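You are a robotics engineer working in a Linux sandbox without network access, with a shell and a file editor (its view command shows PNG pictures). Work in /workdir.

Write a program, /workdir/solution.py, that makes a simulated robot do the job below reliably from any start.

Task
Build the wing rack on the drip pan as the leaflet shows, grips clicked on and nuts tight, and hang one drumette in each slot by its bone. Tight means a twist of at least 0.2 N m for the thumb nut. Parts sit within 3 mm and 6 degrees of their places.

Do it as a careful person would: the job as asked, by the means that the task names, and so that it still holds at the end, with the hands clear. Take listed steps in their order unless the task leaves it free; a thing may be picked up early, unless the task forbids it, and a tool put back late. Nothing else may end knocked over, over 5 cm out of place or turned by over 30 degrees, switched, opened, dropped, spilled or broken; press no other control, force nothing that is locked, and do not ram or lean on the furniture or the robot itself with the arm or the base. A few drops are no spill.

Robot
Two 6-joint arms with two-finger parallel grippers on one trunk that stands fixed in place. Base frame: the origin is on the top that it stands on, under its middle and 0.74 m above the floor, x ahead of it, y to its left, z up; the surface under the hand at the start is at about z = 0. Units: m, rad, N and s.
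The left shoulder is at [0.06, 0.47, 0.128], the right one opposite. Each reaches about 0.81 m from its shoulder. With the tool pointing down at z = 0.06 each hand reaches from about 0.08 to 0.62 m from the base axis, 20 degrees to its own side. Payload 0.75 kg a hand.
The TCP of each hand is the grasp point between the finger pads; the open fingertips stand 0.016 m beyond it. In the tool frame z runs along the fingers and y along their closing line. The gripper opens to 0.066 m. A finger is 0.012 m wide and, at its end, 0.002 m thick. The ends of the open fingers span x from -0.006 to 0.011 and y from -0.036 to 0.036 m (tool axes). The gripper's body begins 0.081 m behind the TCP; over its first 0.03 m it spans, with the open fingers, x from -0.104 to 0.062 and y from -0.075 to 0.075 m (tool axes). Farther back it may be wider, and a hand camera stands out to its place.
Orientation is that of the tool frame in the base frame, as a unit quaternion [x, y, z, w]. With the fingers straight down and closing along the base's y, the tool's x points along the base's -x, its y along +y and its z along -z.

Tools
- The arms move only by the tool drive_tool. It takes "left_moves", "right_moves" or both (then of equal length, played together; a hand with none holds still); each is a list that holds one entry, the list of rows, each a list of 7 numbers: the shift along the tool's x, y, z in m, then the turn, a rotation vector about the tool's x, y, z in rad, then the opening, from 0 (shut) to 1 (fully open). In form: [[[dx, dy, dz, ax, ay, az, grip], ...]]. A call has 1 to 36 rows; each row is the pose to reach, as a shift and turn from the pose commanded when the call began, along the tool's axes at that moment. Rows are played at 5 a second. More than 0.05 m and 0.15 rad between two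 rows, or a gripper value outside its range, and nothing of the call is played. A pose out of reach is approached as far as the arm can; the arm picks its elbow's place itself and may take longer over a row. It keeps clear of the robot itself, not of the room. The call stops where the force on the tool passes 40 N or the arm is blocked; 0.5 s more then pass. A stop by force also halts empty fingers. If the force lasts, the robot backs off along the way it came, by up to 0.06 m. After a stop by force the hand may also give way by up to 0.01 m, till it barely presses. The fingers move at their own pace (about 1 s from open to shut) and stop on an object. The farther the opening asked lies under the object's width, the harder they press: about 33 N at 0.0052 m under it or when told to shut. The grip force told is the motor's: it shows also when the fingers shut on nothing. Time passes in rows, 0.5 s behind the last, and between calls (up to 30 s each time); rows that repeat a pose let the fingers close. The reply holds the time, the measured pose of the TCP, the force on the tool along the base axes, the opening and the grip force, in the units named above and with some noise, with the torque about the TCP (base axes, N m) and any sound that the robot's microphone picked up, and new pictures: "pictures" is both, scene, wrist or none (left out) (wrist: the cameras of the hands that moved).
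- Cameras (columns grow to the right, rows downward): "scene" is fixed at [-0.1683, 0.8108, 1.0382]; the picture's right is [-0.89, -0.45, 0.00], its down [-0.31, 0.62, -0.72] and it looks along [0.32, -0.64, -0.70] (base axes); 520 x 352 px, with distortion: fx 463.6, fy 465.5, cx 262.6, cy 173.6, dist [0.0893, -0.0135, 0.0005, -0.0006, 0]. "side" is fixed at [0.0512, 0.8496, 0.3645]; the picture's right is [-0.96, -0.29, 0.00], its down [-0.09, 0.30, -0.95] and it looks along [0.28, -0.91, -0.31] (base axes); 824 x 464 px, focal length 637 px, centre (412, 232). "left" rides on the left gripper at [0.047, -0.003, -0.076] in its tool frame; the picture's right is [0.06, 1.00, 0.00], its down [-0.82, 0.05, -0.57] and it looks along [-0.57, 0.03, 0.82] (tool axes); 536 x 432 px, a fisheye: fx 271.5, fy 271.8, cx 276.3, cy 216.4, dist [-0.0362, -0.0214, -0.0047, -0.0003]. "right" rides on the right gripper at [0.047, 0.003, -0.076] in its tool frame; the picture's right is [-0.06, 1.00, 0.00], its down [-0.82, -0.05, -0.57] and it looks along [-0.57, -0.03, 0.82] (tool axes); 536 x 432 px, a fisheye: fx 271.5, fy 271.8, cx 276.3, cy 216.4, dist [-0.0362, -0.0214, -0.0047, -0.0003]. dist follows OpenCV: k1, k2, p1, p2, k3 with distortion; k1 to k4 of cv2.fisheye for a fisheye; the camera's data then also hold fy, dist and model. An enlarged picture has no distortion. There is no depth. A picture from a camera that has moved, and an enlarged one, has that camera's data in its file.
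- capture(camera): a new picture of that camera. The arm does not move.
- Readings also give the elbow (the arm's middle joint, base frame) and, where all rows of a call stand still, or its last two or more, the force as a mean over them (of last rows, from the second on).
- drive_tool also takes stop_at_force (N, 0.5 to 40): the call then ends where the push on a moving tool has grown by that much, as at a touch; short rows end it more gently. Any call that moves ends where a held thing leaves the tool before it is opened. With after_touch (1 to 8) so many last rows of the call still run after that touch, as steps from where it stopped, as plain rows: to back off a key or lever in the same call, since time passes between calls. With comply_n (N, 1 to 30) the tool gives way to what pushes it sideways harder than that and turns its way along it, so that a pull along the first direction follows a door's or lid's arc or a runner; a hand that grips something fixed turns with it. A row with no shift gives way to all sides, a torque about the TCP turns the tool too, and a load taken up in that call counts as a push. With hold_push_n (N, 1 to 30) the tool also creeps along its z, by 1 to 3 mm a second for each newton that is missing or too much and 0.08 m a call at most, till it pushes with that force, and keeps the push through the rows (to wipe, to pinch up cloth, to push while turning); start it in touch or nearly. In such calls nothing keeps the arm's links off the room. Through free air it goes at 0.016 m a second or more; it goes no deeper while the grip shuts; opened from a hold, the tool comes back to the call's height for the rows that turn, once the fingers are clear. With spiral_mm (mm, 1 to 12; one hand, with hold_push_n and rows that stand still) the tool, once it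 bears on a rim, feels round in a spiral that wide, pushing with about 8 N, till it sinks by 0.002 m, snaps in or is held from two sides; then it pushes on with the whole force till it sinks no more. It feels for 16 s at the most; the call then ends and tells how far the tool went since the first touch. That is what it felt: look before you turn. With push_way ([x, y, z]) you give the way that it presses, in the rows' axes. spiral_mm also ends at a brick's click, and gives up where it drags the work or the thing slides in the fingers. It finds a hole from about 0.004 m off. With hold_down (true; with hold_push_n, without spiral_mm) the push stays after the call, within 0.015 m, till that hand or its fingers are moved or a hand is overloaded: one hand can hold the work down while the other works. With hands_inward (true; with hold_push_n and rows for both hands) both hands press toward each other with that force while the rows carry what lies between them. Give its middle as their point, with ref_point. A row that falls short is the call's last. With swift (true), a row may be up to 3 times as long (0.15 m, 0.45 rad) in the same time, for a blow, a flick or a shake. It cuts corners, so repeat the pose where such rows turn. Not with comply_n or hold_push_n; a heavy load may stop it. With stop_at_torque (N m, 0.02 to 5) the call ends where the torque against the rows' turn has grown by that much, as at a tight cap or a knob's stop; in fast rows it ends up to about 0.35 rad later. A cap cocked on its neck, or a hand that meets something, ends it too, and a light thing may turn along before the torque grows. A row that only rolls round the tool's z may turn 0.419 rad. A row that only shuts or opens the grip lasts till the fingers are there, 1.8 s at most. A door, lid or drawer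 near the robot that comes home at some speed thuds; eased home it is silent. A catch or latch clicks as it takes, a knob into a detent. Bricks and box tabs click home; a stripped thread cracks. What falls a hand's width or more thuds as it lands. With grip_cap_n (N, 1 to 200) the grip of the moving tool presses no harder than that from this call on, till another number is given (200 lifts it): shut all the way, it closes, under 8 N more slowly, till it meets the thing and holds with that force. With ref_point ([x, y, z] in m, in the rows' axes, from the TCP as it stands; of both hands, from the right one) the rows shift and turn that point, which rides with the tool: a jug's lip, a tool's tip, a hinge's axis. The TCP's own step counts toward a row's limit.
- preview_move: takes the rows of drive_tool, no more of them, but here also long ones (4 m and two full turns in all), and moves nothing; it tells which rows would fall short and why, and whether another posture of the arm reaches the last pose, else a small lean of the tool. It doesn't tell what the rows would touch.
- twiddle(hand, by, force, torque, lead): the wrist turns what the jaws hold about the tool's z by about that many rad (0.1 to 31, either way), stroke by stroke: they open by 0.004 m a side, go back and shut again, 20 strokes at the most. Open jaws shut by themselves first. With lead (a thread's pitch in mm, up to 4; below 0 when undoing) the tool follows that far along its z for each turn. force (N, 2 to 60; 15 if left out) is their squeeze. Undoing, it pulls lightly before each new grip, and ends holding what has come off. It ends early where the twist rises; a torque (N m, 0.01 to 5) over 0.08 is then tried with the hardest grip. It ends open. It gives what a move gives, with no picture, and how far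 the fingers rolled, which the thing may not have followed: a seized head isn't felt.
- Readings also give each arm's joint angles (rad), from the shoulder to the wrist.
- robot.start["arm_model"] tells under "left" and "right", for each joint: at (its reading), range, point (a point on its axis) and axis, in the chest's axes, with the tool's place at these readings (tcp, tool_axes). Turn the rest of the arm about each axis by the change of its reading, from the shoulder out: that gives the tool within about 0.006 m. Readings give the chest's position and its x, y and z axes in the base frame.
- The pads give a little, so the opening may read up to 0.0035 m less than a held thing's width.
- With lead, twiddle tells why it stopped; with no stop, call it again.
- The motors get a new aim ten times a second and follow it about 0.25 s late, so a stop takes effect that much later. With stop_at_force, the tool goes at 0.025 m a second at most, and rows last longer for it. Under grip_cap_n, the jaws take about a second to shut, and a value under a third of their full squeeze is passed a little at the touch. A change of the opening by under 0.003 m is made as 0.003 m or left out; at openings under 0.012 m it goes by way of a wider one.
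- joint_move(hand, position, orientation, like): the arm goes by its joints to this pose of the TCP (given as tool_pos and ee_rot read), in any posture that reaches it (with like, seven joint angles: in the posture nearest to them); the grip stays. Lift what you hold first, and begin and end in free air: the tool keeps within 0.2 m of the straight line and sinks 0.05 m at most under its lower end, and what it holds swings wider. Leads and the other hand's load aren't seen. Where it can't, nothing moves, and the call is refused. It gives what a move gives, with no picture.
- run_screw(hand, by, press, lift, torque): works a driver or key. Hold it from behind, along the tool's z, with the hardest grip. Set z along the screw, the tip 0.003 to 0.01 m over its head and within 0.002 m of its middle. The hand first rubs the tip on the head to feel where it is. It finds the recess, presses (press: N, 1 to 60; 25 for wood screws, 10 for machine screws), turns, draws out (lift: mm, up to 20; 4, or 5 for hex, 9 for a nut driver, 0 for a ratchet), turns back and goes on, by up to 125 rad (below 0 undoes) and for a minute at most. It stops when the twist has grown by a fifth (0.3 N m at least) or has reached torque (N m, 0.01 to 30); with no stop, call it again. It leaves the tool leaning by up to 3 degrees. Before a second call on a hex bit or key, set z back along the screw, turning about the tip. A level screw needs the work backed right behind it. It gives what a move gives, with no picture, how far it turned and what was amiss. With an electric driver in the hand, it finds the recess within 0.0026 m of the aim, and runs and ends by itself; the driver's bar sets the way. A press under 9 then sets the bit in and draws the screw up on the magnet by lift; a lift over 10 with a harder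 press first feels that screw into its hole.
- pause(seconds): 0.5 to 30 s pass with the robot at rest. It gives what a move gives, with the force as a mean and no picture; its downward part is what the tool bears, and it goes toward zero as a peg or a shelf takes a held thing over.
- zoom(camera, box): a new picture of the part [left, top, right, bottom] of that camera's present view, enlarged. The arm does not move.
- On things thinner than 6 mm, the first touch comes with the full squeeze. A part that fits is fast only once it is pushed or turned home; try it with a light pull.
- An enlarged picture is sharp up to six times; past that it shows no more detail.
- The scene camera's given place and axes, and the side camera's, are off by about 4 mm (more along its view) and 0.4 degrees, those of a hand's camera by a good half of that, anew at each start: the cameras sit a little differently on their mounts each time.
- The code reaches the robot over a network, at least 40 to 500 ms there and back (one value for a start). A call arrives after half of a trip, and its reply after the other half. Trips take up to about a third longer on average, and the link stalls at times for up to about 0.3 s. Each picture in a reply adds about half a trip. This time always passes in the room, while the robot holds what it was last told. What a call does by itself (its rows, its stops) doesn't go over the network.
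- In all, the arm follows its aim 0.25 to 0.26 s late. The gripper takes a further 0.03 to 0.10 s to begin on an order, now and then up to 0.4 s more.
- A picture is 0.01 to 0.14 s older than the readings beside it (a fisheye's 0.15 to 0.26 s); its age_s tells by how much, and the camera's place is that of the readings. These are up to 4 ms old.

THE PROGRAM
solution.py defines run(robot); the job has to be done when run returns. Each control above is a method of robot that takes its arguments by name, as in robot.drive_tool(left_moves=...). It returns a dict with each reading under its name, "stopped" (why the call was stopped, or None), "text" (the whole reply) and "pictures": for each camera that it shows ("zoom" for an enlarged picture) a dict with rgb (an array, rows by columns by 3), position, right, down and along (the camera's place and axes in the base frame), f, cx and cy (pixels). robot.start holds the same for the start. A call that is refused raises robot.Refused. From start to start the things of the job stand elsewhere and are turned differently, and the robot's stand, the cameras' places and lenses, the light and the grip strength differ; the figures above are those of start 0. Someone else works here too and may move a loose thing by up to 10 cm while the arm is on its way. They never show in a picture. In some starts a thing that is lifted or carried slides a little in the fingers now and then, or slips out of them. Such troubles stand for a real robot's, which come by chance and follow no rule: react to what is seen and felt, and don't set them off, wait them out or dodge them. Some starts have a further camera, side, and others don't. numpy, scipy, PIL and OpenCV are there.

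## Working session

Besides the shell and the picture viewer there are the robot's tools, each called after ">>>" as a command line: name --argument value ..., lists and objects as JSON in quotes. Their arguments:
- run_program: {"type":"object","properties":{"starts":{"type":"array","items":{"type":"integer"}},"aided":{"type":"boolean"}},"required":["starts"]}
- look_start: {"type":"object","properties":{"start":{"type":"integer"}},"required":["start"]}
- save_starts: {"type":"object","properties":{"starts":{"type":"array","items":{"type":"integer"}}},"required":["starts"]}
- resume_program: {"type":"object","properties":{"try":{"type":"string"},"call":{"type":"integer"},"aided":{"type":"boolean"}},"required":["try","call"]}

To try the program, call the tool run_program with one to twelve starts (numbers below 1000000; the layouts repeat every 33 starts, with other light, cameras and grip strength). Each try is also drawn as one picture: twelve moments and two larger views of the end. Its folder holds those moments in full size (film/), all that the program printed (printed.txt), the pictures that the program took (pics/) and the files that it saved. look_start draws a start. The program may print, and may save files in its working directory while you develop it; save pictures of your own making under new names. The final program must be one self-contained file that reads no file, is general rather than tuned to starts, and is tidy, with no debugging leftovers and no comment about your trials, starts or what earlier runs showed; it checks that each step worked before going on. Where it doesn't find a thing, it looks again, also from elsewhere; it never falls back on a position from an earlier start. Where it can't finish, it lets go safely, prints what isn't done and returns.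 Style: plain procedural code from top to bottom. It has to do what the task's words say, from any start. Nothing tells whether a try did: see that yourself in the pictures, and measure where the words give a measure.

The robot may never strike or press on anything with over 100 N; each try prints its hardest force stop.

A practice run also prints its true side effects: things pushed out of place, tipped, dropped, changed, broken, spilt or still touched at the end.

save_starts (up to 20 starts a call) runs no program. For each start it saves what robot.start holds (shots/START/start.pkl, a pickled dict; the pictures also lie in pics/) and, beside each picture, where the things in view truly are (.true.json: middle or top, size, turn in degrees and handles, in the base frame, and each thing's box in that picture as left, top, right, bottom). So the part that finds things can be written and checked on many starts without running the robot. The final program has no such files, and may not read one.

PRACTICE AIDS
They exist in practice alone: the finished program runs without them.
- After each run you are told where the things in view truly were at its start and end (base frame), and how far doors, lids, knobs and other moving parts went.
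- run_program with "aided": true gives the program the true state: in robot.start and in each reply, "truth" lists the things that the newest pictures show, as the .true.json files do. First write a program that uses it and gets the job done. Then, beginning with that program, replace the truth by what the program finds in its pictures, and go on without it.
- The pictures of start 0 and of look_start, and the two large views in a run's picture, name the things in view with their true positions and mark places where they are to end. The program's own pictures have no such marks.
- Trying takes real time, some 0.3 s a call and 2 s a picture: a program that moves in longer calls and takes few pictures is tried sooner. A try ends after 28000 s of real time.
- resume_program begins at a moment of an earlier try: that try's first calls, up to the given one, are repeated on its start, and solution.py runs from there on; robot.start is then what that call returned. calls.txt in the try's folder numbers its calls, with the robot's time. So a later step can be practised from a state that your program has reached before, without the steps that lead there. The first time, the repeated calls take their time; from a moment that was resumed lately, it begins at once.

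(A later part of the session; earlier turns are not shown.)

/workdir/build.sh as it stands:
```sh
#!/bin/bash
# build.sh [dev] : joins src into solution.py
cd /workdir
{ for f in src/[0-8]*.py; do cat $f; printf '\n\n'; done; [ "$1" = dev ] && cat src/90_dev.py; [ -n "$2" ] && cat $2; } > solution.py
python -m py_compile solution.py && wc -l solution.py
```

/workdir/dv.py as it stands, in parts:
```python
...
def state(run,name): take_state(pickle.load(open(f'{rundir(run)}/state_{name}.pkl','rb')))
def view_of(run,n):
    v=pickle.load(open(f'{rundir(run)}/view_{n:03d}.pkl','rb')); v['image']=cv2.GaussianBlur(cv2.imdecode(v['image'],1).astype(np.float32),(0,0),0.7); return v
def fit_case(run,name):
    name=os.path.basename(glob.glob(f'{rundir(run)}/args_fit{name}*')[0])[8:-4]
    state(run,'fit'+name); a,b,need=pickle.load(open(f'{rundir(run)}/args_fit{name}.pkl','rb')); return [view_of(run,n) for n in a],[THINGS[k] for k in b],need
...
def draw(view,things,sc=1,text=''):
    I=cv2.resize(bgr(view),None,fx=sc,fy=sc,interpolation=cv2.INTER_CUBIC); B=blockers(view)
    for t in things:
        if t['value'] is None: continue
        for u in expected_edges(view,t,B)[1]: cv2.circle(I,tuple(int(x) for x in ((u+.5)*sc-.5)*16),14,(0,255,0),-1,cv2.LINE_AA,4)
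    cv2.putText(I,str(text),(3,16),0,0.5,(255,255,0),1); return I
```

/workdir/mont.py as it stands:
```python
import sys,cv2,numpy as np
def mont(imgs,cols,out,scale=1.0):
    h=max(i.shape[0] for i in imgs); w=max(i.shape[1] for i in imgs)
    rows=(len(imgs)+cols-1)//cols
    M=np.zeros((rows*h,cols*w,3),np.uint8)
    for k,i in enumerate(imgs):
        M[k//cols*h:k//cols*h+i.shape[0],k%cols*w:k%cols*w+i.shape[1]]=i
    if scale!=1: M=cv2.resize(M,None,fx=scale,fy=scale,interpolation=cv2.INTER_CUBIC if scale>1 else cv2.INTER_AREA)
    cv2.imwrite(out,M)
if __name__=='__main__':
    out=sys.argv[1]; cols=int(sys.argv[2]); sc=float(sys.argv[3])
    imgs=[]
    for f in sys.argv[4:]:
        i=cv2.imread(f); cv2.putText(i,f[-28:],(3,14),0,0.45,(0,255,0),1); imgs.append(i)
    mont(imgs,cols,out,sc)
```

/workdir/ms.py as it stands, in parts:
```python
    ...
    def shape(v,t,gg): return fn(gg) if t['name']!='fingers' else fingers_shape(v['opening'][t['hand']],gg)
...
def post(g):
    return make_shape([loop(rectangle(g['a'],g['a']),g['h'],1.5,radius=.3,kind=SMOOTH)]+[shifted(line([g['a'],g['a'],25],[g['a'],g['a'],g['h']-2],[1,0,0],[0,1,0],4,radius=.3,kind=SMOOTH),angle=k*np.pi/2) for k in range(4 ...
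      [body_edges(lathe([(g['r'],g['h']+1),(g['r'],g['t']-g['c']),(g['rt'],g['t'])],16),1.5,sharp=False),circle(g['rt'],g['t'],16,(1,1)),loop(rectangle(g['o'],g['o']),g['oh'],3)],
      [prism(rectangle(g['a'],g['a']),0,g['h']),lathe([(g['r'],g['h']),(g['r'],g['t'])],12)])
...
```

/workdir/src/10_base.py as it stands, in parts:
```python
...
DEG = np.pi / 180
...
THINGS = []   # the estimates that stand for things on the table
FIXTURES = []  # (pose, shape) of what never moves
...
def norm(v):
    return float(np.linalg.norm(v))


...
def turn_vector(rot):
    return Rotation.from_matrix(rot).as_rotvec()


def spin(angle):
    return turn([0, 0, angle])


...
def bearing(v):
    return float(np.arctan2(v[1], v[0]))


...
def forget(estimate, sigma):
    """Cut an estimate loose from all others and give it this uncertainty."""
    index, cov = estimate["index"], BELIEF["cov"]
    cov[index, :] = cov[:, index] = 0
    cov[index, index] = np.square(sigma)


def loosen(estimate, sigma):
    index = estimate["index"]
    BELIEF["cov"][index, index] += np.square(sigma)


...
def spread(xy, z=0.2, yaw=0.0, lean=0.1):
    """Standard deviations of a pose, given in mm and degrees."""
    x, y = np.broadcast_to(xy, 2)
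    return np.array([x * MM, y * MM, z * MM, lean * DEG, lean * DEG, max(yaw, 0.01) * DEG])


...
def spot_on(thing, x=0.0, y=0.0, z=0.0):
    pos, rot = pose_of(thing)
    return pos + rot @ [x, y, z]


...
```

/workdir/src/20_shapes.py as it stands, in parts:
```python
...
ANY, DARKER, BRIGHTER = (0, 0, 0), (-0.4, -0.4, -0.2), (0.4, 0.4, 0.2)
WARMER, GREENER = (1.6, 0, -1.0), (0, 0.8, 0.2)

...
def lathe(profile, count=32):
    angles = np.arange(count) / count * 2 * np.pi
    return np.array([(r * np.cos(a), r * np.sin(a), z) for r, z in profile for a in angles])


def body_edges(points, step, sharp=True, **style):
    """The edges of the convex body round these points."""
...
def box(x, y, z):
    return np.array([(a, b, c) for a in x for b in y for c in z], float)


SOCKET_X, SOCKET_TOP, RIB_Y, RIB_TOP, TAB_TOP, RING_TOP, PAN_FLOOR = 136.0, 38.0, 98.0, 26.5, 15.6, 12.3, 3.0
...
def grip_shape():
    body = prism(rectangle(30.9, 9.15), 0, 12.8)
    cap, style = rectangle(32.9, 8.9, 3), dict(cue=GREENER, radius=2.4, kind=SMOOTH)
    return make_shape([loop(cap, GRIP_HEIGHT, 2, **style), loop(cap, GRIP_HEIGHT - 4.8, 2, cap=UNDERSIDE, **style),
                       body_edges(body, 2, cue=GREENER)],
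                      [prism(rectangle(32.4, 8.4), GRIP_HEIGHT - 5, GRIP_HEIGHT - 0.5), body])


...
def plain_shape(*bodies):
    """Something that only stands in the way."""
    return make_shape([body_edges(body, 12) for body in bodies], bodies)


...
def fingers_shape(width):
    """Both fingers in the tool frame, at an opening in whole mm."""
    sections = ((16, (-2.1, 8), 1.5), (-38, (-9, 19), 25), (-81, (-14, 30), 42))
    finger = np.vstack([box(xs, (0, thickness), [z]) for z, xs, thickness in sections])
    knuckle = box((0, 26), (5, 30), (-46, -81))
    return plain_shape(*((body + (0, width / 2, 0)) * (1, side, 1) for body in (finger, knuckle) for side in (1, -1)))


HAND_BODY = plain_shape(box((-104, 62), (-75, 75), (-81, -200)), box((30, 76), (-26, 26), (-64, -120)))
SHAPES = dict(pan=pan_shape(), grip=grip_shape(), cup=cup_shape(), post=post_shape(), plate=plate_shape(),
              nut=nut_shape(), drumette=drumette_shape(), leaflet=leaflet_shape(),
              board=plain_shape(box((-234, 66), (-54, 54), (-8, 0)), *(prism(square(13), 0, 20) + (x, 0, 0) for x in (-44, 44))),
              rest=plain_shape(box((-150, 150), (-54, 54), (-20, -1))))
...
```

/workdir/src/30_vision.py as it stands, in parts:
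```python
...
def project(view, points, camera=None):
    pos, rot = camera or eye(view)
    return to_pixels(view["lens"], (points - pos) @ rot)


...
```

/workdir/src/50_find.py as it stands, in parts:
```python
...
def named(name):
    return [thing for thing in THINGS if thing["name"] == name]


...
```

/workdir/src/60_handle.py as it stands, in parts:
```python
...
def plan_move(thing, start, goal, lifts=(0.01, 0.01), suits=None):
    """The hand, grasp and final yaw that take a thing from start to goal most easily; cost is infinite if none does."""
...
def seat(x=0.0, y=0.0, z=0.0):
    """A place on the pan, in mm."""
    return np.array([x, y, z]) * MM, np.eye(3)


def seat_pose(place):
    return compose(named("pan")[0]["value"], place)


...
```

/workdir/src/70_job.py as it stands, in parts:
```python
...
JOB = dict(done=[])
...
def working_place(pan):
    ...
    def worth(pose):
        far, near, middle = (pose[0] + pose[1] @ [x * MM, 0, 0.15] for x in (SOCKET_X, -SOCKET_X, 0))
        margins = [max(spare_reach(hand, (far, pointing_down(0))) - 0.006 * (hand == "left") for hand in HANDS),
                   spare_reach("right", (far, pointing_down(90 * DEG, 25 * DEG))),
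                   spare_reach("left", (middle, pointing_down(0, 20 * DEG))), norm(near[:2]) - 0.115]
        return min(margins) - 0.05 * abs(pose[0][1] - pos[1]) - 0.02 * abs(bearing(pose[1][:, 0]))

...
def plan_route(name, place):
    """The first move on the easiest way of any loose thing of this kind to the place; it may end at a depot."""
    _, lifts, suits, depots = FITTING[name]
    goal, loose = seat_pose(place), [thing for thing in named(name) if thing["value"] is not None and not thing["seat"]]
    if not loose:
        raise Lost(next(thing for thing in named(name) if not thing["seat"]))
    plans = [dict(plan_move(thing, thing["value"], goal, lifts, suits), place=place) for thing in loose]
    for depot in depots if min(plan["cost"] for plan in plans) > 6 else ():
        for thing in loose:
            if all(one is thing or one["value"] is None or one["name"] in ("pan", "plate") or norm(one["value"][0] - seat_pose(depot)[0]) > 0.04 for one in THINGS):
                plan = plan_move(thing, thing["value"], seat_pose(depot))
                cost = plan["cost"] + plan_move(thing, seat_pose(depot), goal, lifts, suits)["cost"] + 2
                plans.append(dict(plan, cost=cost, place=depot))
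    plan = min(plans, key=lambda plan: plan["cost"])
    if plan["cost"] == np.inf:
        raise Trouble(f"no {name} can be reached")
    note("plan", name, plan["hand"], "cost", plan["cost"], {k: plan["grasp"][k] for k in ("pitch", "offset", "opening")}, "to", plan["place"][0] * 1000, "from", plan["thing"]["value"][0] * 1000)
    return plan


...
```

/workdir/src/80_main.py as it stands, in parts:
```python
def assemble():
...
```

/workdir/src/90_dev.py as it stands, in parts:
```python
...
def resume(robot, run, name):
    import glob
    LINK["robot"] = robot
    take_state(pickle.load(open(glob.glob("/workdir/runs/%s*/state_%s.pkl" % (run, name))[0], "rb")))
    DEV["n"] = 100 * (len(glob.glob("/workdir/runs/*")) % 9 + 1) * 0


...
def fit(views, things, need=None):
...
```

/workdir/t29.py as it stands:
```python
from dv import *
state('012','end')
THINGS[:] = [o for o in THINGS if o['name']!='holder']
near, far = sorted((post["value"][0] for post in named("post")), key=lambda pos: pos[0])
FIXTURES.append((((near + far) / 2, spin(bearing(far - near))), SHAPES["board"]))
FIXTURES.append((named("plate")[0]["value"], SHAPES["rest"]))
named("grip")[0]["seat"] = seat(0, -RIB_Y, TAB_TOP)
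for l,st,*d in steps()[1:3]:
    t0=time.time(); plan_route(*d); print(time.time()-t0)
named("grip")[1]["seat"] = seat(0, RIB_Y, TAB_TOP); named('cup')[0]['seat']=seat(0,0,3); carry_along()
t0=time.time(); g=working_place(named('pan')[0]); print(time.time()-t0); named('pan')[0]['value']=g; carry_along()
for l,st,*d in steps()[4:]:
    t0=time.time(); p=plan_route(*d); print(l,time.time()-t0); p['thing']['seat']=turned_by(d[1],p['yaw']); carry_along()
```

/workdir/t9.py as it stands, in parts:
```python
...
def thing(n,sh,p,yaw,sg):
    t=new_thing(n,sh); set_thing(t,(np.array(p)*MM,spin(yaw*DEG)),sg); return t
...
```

View /workdir/v/a.png

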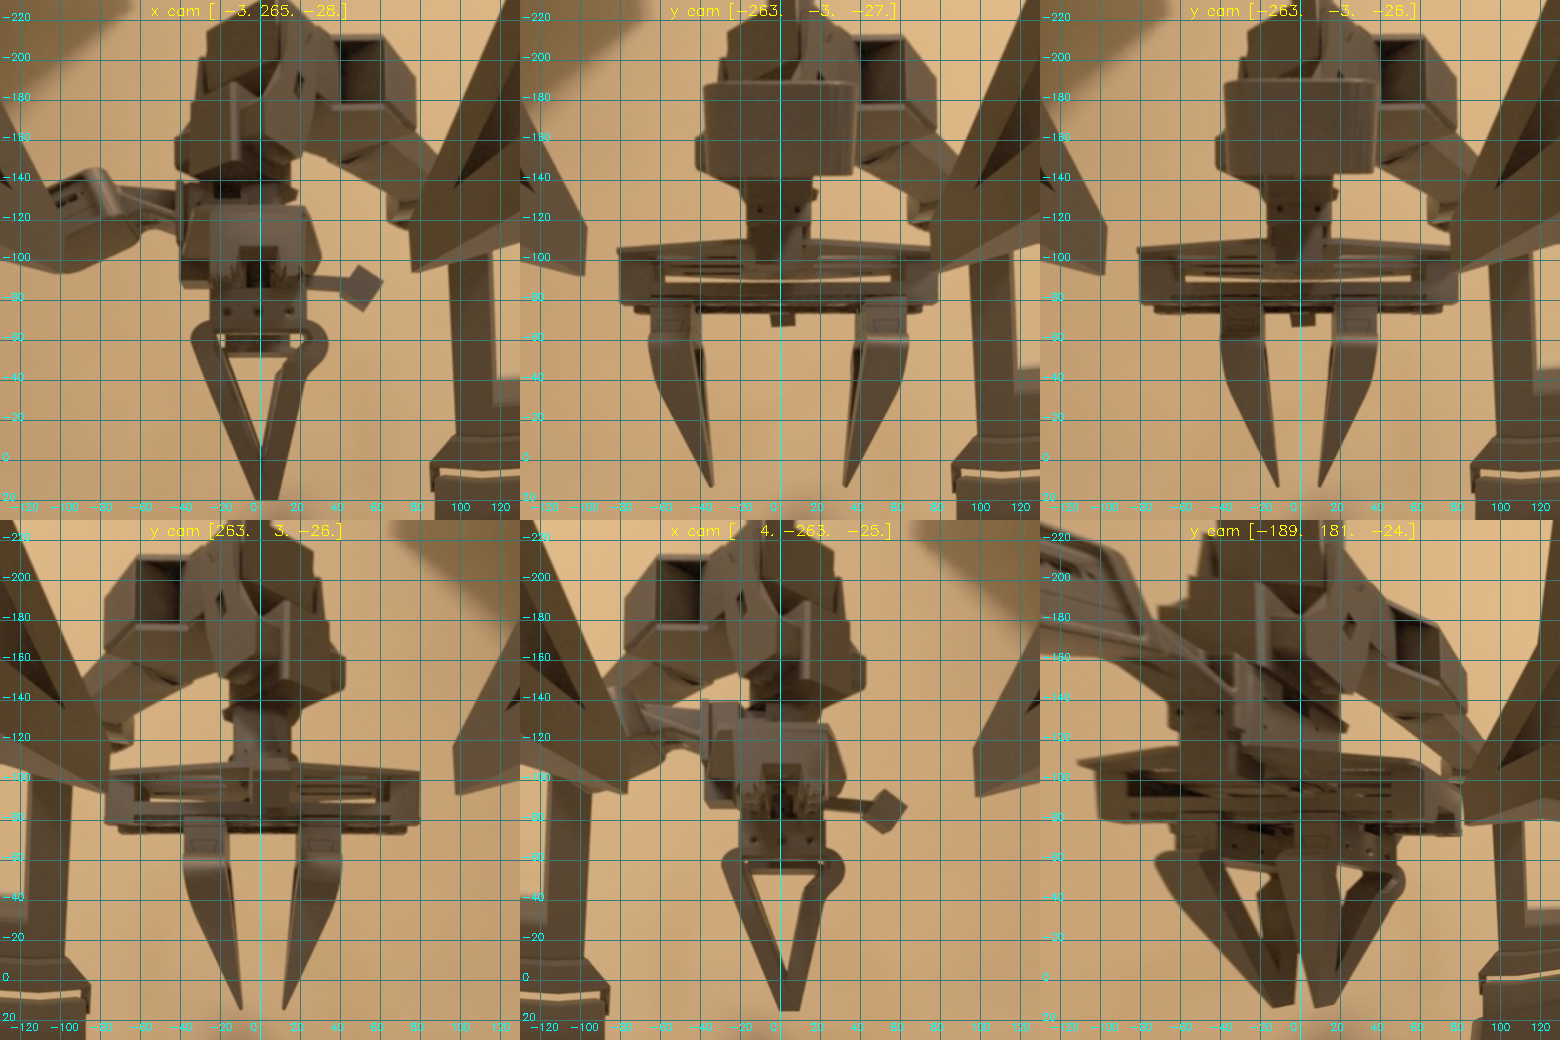

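```bash
cd /workdir && python - <<'EOF'
s=open('src/20_shapes.py').read()
s=s.replace('''    sections = ((16, (-2.1, 8), 1.5), (-38, (-9, 19), 25), (-81, (-14, 30), 42))''','''    sections = ((16, (-2.1, 8), 1.5), (-38, (-19, 19), 25), (-60, (-27, 24), 32), (-81, (-22, 26), 36))''')
s=s.replace('''HAND_BODY = plain_shape(box((-104, 62), (-75, 75), (-81, -200)), box((30, 76), (-26, 26), (-64, -120)))''','''HAND_BODY = plain_shape(box((-32, 26), (-76, 76), (-74, -110)), box((-105, -25), (-25, 25), (-90, -150)),
                        box((20, 63), (-9, 9), (-65, -98)), lathe([(30, -110), (46, -140), (46, -230)], 8))''')
open('src/20_shapes.py','w').write(s)
s=open('src/70_job.py').read()
s=s.replace('''norm(near[:2]) - 0.115]''','''norm(near[:2]) - 0.11]''')
s=s.replace('''        return min(margins) - 0.05''','''        return min(*margins, 0.015) - 0.05''')
s=s.replace('''    plans = [dict(plan_move(thing, thing["value"], goal, lifts, suits), place=place) for thing in loose]
''','''    if name == "drumette":
        loose = sorted(loose, key=lambda thing: -thing["value"][0][1] * np.sign(place[0][1]))[:(len(loose) - 1) % 6 + 1]
        loose = sorted(loose, key=lambda thing: norm(thing["value"][0] - goal[0]))[:2]
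    plans = [dict(plan_move(thing, thing["value"], goal, lifts, suits), place=place) for thing in loose]
''')
open('src/70_job.py','w').write(s)
EOF
python t29.py 2>&1 | head -18; cat > x.py <<'EOF'
def _run(robot):
    resume(robot, "012", "end")
    for t in named("holder"): THINGS[:] = [o for o in THINGS if o is not t]
    near, far = sorted((post["value"][0] for post in named("post")), key=lambda pos: pos[0])
    FIXTURES.append((((near + far) / 2, spin(bearing(far - near))), SHAPES["board"]))
    FIXTURES.append((named("plate")[0]["value"], SHAPES["rest"]))
    named("grip")[0]["seat"] = seat(0, -RIB_Y, TAB_TOP); JOB["done"] = ["grip 1"]
    assemble()
EOF
./build.sh dev x.py
```

```text
 112  204.4 plan grip right cost 12.01 {'pitch': 0, 'offset': 20, 'opening': 0.025} to [-75.  42.   3.] from [ 333.52 -264.18    5.39]
6.854891777038574
 112  204.4 plan cup right cost 0.19 {'pitch': 0, 'offset': 0, 'opening': 0.062} to [0. 0. 3.] from [  88.42 -151.16    0.05]
0.4304990768432617
 112  204.4 working place [255.   -41.07   0.  ] -0.23 14.92 from [367.42 -41.07  -0.1 ] -0.23
0.6622335910797119
 112  204.4 plan post right cost 0.04 {'pitch': 10, 'offset': 0, 'opening': 0.034} to [-136.    0.    3.] from [ 497.81 -240.22    9.13]
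post 1 0.09571051597595215
 112  204.4 plan post right cost 0.09 {'pitch': 10, 'offset': 0, 'opening': 0.034} to [136.   0.   3.] from [ 409.71 -236.08    8.57]
post 2 0.03377223014831543
 112  204.4 plan plate left cost 0.82 {'pitch': 10, 'offset': 0, 'opening': 0.024} to [  0.   0. 109.] from [315.07 143.46  21.14]
plate 0.0655508041381836
 112  204.4 plan nut right cost 0.65 {'pitch': 0, 'offset': 0, 'opening': 0.042} to [-136.    0.  112.] from [ 464.88 -186.2     8.54]
nut 1 0.7791521549224854
 112  204.4 plan nut right cost 4.08 {'pitch': -10, 'offset': 0, 'opening': 0.042} to [-92.   0. 112.] from [ 622.7  -323.8     1.85]
nut 2 2.627723455429077
 112  204.4 plan drumette left cost 1.21 {'pitch': 10, 'offset': 0, 'opening': 0.038} to [105.   29.7  43.3] from [329.19 329.42   4.49]
left drumette 1 1.0442125797271729
1789 solution.py
```

>>> resume_program --try "012_start0" --call 112

```text
start 0: the program ran to its end; ended at 391 s after 121 calls; force stops 0; side effects: none; picture: runs/015_start0/film.png
truly, at the start (base frame, m): drip pan middle [0.373, -0.04, 0.019], turned -90.0 degrees; steam cup middle [0.094, -0.151, 0.014], turned -116.0 degrees; rack post middle [0.416, -0.235, 0.07], turned -93.0 degrees; rack post middle [0.504, -0.24, 0.07], turned -93.0 degrees; slotted rack plate middle [0.321, 0.145, 0.03], turned -90.0 degrees; glazed drumette middle [0.192, 0.358, 0.047], turned 104.0 degrees; glazed drumette middle [0.207, 0.298, 0.047], turned 171.0 degrees; glazed drumette middle [0.256, 0.374, 0.047], turned -122.0 degrees; glazed drumette middle [0.272, 0.314, 0.047], turned -55.0 degrees; glazed drumette middle [0.321, 0.391, 0.047], turned 12.0 degrees; glazed drumette middle [0.336, 0.331, 0.047], turned 79.0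 degrees; glazed drumette middle [0.285, -0.425, 0.047], turned 144.0 degrees; glazed drumette middle [0.309, -0.482, 0.047], turned -149.0 degrees; glazed drumette middle [0.346, -0.4, 0.047], turned -82.0 degrees; glazed drumette middle [0.371, -0.456, 0.047], turned -15.0 degrees; glazed drumette middle [0.407, -0.373, 0.047], turned 52.0 degrees
truly, at the end (base frame, m): drip pan middle [0.378, -0.034, 0.019], turned -91.0 degrees; steam cup middle [0.088, -0.149, 0.014], turned -124.0 degrees; rack post middle [0.416, -0.235, 0.07], turned -93.0 degrees; rack post middle [0.504, -0.24, 0.07], turned -93.0 degrees; slotted rack plate middle [0.321, 0.145, 0.03], turned -90.0 degrees; glazed drumette middle [0.192, 0.358, 0.047], turned 104.0 degrees; glazed drumette middle [0.207, 0.298, 0.047], turned 171.0 degrees; glazed drumette middle [0.256, 0.374, 0.047], turned -122.0 degrees; glazed drumette middle [0.272, 0.314, 0.047], turned -55.0 degrees; glazed drumette middle [0.321, 0.391, 0.047], turned 12.0 degrees; glazed drumette middle [0.336, 0.331, 0.047], turned 79.0 degrees; glazed drumette middle [0.285, -0.425, 0.047], turned 144.0 degrees; glazed drumette middle [0.309, -0.482, 0.047], turned -149.0 degrees; glazed drumette middle [0.346, -0.4, 0.047], turned -82.0 degrees; glazed drumette middle [0.371, -0.456, 0.047], turned -15.0 degrees; glazed drumette middle [0.407, -0.373, 0.047], turned 52.0 degrees
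e "solution.py", line 1789, in _run
    assemble()
    ~~~~~~~~^^
  File "solution.py", line 1671, in assemble
    step(*details)
    ~~~~^^^^^^^^^^
  File "solution.py", line 1644, in install
    rise(hand, lifts[0], 0.008)
    ~~~~^^^^^^^^^^^^^^^^^^^^^^^
  File "solution.py", line 1410, in rise
    move(hand, raised(aim_of(hand), height), step)
    ~~~~^^^^^^^^^^^^^^^^^^^^^^^^^^^^^^^^^^^^^^^^^^
  File "solution.py", line 836, in move
    return follow(hand, between(hand, aim_of(hand), pose, step, ease=step > 0.005), rest)
  File "solution.py", line 817, in follow
    return play(hand, commands + commands[-1:] * rest, **options)
  File "solution.py", line 806, in play
    raise Trouble(f"the {hand} hand was stopped: {reply['stopped']}")
<run_path>.Trouble: the right hand was stopped: stopped in row 4 (right hand): the held thing left the tool; the commanded pose is now the measured one
```

```bash
cd /workdir/runs/015_start0 && cut -c1-250 log.txt | grep -v " state "
```

```text
 112  204.4 STEP grip 2
 112  204.4 plan grip right cost 12.01 {'pitch': 0, 'offset': 20, 'opening': 0.025} to [-75.  42.   3.] from [ 333.5 -264.2    5.4]
 116  224.8 either grip [62.6 65. ]
 116  224.8 fit 001_1 grip 0.63 d[-1.9  1.3  3.2] r[ 0.2  0.1 -0.7] 
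 122  232.5 take grip miss [ 0.2 -0.7  0.3] width 16.30 force 33.00 moved [-0.2  0.7 -0.8]
 127  243.2 either grip [35.9 50.8]
 127  243.2 fit 003_2 pan 0.68 d[ 0.3 -0.1  0. ] r[ 0.   0.  -0.1] grip 0.51 d[-1.4  1.2  0.8] r[ 0.2 -2.9 -0.7] 
 133  251.9 plan grip left cost 1.28 {'pitch': 0, 'offset': 0, 'opening': 0.034} to [ 0.  98.  15.6] from [293.9   0.7   3.6]
 136  261.2 either grip [39.7 44.6]
 136  261.2 fit 004_3 grip 0.40 d[-2.4 -0.1  5.4] r[ 0.1  0.1 -0.3] 
 147  274.3 take grip miss [ 0.5 -0.1  0.5] width 16.30 force 32.30 moved [-0.6  0.  -0.1]
 151  282.5 either grip [47.9 57.7]
 151  282.5 fit 006_4 pan 0.70 d[-0.4  0.2  0. ] r[-0.  -0.   0.2] grip 0.58 d[-0.5  0.4  3.6] r[-0.6  0.8 -0.1] 
 162  296.2 enter grip miss [ 0.6 -1.3  2.7] off [-0.5  0.1  4. ] depth 10.90
 164  299.3   * drive_tool None heard: snap
 164  299.3 home grip off [-0.3 -0.7  1.6] [0.6, 0.0, 26.3]
 170  305.9 fit 008_5 pan 0.66 d[ 0.  -0.1 -0. ] r[-0.  -0.  -0.1] grip 0.47 d[-1.3 -0.2  3.5] r[-0.   2.3  0.5] 
 170  305.9 seated grip [-1.4 -0.1  3.5] lean [-0.   2.3  0.6]
 170  305.9 LOST grip
 174  311.6 fit 010_6 grip 0.45 d[-3.2  2.   7.3] r[ 2.1 -3.2  1.5] 
 174  311.6 plan grip left cost 1.41 {'pitch': 0, 'offset': 0, 'opening': 0.034} to [ 0.  98.  15.6] from [369.3  54.5  12.3]
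 176  316.6 either grip [69.1 61.3]
 176  316.6 fit 011_7 grip 0.69 d[-2.1  2.6  5.2] r[ 0.2  0.  -1.2] 
 183  325.4 take grip miss [-0.1  0.2 -0.1] width 17.00 force 33.50 moved [ 0.6 -0.3 -0.4]
 187  328.6 either grip [49.4 50.2]
 187  328.6 fit 013_8 pan 0.39 d[ 4.5  2.1 -0. ] r[ 0.   0.  -0.2] grip 0.50 d[ 1.3  0.5 -0.6] r[-0.8  0.3 -0.1] 
 188  331.0   * drive_tool None heard: pop
 198  342.0 enter grip miss [-0.7 -0.2 -1.4] off [-0.5 -0.1 12.4] depth 10.90
 203  346.3 either grip [54.4 54.8]
 203  346.3 fit 015_9 pan 0.69 d[0.5 4.  0. ] r[-0.  0. -1.] grip 0.48 d[ 0.3  0.1 -0.1] r[-0.6  0.8  0.2] 
 214  360.0 enter grip miss [ 0.5 -1.4  1.9] off [-0.7 -0.7  3.5] depth 10.90
 216  363.1   * drive_tool None heard: snap
 216  363.1 home grip off [-0.4 -0.4  2.1] [0.5, -0.3, 26.7]
 222  369.7 fit 017_10 pan 0.66 d[ 0.5 -0.2 -0. ] r[-0. -0.  0.] grip 0.51 d[-0.3 -0.3  2. ] r[-0.2  0.2 -0.3] 
 222  369.7 seated grip [-0.7 -0.1  2.1] lean [-0.2  0.2 -0.4]
 222  369.7 STEP steam cup
 222  369.7 plan cup right cost 0.19 {'pitch': 0, 'offset': 0, 'opening': 0.062} to [0. 0. 3.] from [  88.6 -151.2    0. ]
 225  379.5 either cup [73. 73.]
 225  379.5 fit 018_11 cup 0.73 d[-0.1 -0.  -0.5] r[ 0.2 -0.1 -0. ] 
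 232  389.4 take cup miss [ 0.6 -0.1  1. ] width 44.00 force 12.40 moved [-0.9 -0.  -1.1]
 233  391.2   * drive_tool stopped in row 4 (right hand): the held thing left the tool; the commanded pose is now the measured one stopped in row 4 (right hand): the held thing left the tool; the commanded pose is now the measured one
 233  391.2 Traceback (most recent call last):
  File "solution.py", line 1776, in run
    _run(robot)
    ~~~~^^^^^^^
  File "solution.py", line 1789, in _run
    assemble()
    ~~~~~~~~^^
  File "solution.py", line 1671, in assemble
    step(*details)
    ~~~~^^^^^^^^^^
  File "solution.py", line 1644, in install
    rise(hand, lifts[0], 0.008)
    ~~~~^^^^^^^^^^^^^^^^^^^^^^^
  File "solution.py", line 1410, in rise
    move(hand, raised(aim_of(hand), height), step)
    ~~~~^^^^^^^^^^^^^^^^^^^^^^^^^^^^^^^^^^^^^^^^^^
  File "solution.py", line 836, in move
    return follow(hand, between(hand, aim_of(hand), pose, step, ease=step > 0.005), rest)
  File "solution.py", line 817, in follow
    return play(hand, commands + commands[-1:] * rest, **options)
  File "solution.py", line 806, in play
    raise Trouble(f"the {hand} hand was stopped: {reply['stopped']}")
<run_path>.Trouble: the right hand was stopped: stopped in row 4 (right hand): the held thing left the tool; the commanded pose is now the measured one

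 233  391.2 end real 277.27 cpu 15.11
```

```bash
cd /workdir && cat > fv.py <<'EOF'
import sys,glob,cv2
from mont import mont
# fv.py run cols scale name...   (montage of the fit overlays)
run=glob.glob(f'/workdir/runs/{sys.argv[1]}*')[0]
fs=[f for n in sys.argv[4:] for f in sorted(glob.glob(f'{run}/fit_{n}*.jpg'))]
def sq(I):
    s=536/max(I.shape[:2]); return cv2.resize(I,None,fx=s,fy=s) if s!=1 else I
mont([sq(cv2.imread(f)) for f in fs],int(sys.argv[2]),'/workdir/v/a.png',float(sys.argv[3])); print([f.split('/')[-1] for f in fs])
EOF
python fv.py 015 3 1 001_1_001 003_2_003 004_3_004 006_4_006 008_5_008 017_10_017
```

```text
['fit_001_1_001.jpg', 'fit_003_2_003.jpg', 'fit_004_3_004.jpg', 'fit_006_4_006.jpg', 'fit_008_5_008.jpg', 'fit_017_10_017.jpg']
```

View /workdir/v/a.png

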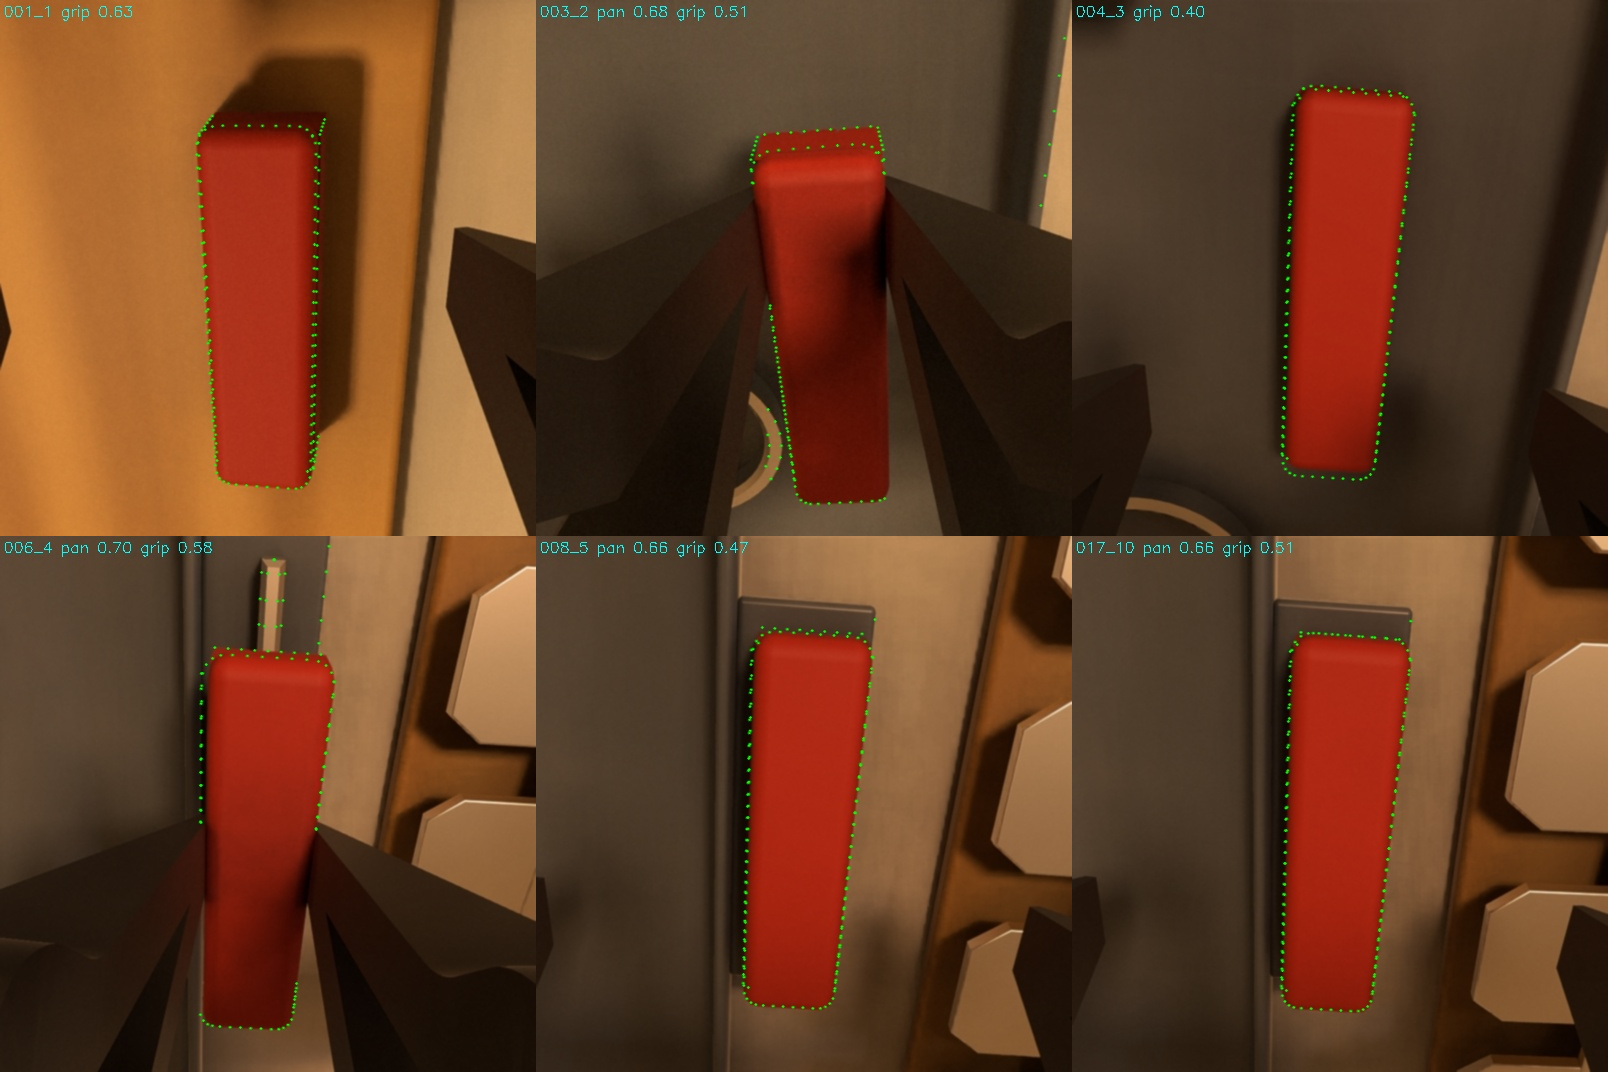

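```bash
cd /workdir && python - <<'EOF'
s=open('src/20_shapes.py').read()
s=s.replace("WARMER, GREENER = (1.6, 0, -1.0), (0, 0.8, 0.2)","WARMER, GREENER, LESS_RED = (1.6, 0, -1.0), (0, 0.8, 0.2), (-1.0, 1.0, 0)")
s=s.replace("dict(cue=GREENER, radius=2.4","dict(cue=LESS_RED, radius=2.4").replace("body_edges(body, 2, cue=GREENER)","body_edges(body, 2, cue=LESS_RED)")
open('src/20_shapes.py','w').write(s)
EOF
cat > t31.py <<'EOF'
from dv import *
ims=[]
for name in '001_1 003_2 004_3 006_4 008_5 011_7 013_8 017_10'.split():
    v,t,need=fit_case('015',name); g=t[-1]; b=g['value']
    if not g['hand']: forget(g,spread(4,4,3,0.3))
    sh=fit(v,t,0); print(name,sh,g['hand'],g['value'][0]*1000,(g['value'][0]-b[0])*1000,turn_vector(g['value'][1]@b[1].T)/DEG); ims.append(draw(v[-1],t))
mont(ims,4,'v/a.png',.8)
EOF
python t31.py
```

```text
001_1 [0.63] None [ 331.6  -262.87    8.49] [-1.92  1.31  3.1 ] [ 0.22  0.12 -0.72]
003_2 [0.68 0.63] right [-18.22   1.15  22.52] [-1.42  1.15  0.81] [ 0.29 -2.94 -0.55]
004_3 [0.72] None [292.01   0.88   5.12] [-1.88  0.22  1.51] [ 0.09 -0.33 -0.27]
006_4 [0.7  0.62] left [ 1.41  0.54 26.41] [-1.05  0.54  4.93] [-0.46 -2.32  0.29]
008_5 [0.66 0.63] None [367.05  56.9   17.43] [-0.47 -0.1   1.94] [0.01 0.25 0.38]
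011_7 [0.77] None [367.19  57.1   17.44] [-2.14  2.6   5.17] [ 0.18 -0.02 -1.23]
013_8 [0.39 0.62] left [ 3.95  0.56 21.86] [ 0.86  0.56 -0.2 ] [-0.76 -0.63 -0.02]
017_10 [0.66 0.71] None [374.81  62.83  16.56] [ 0.09 -0.14  1.13] [ 0.01 -0.23 -0.41]
```

View /workdir/v/a.png

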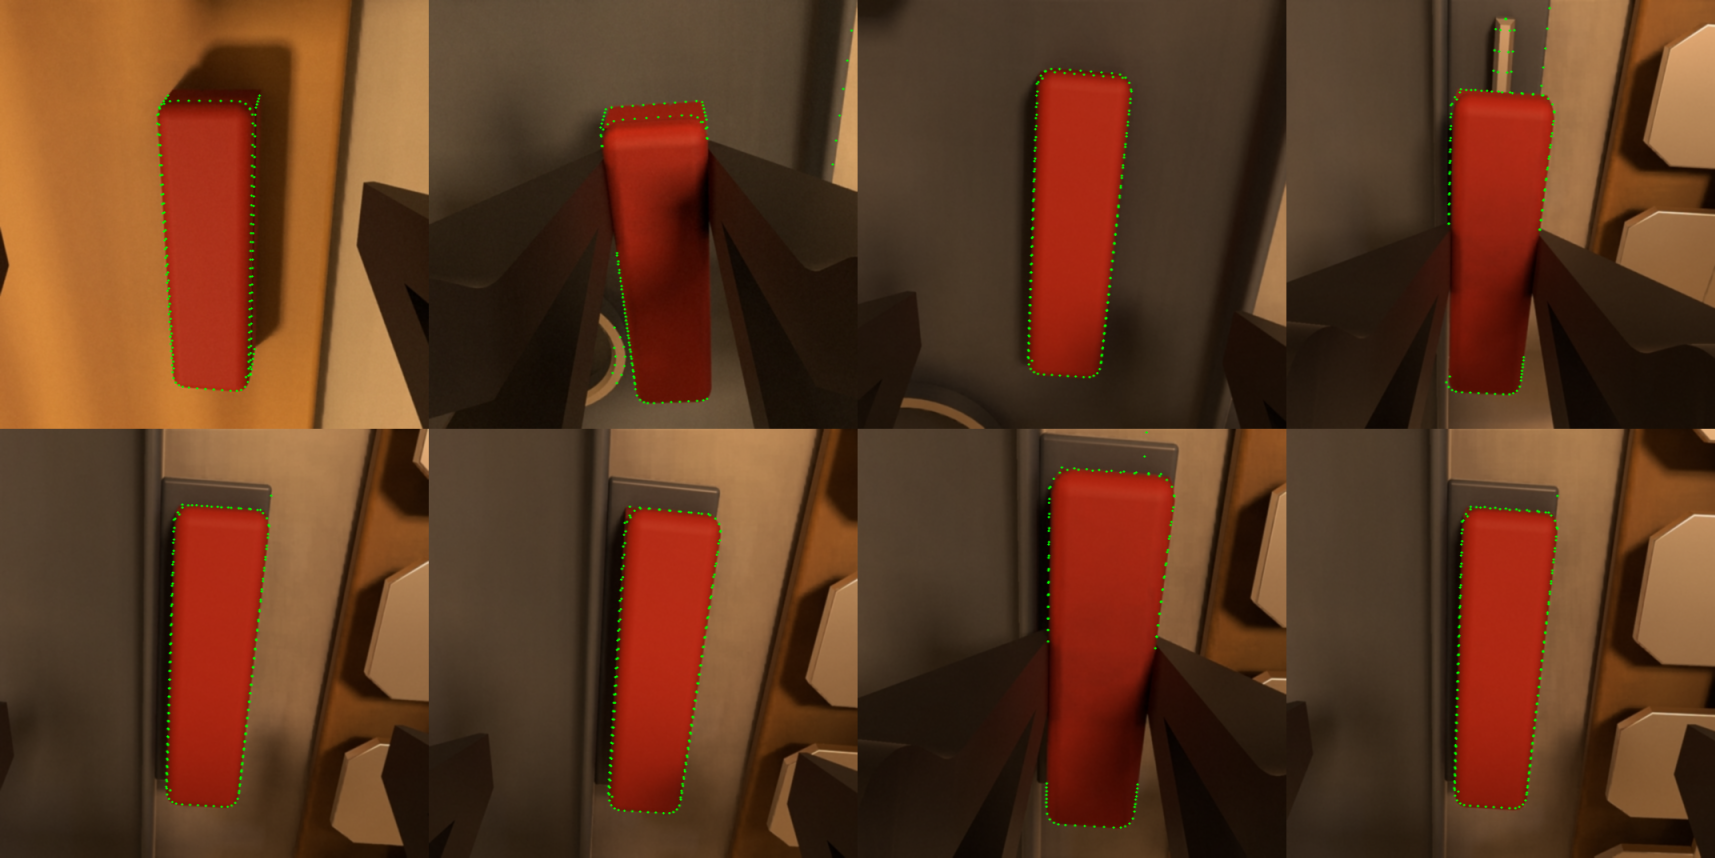

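```bash
cd /workdir && cat > t32.py <<'EOF'
from dv import *
state('012','end'); THINGS[:]=[t for t in THINGS if t['shape']]
pan=named('pan')[0]; g=named('grip')[0]; ims=[]
for n in (15,16):
    v=view_of('012',n); loosen(pan,spread(1,0.5,.3,.1)); print(fit([v],[pan],0)); g['value']=seat_pose(seat(0,-RIB_Y,TAB_TOP)); u=project(v,spot_on(g,0,0,.01)).astype(int)
    I=draw(v,[pan,g],4); ims.append(I[max(0,u[1]*4-400):u[1]*4+400,max(0,u[0]*4-420):u[0]*4+420])
mont(ims,2,'v/a.png',1)
EOF
python t32.py
```

```text
[0.7]
[0.84]
```

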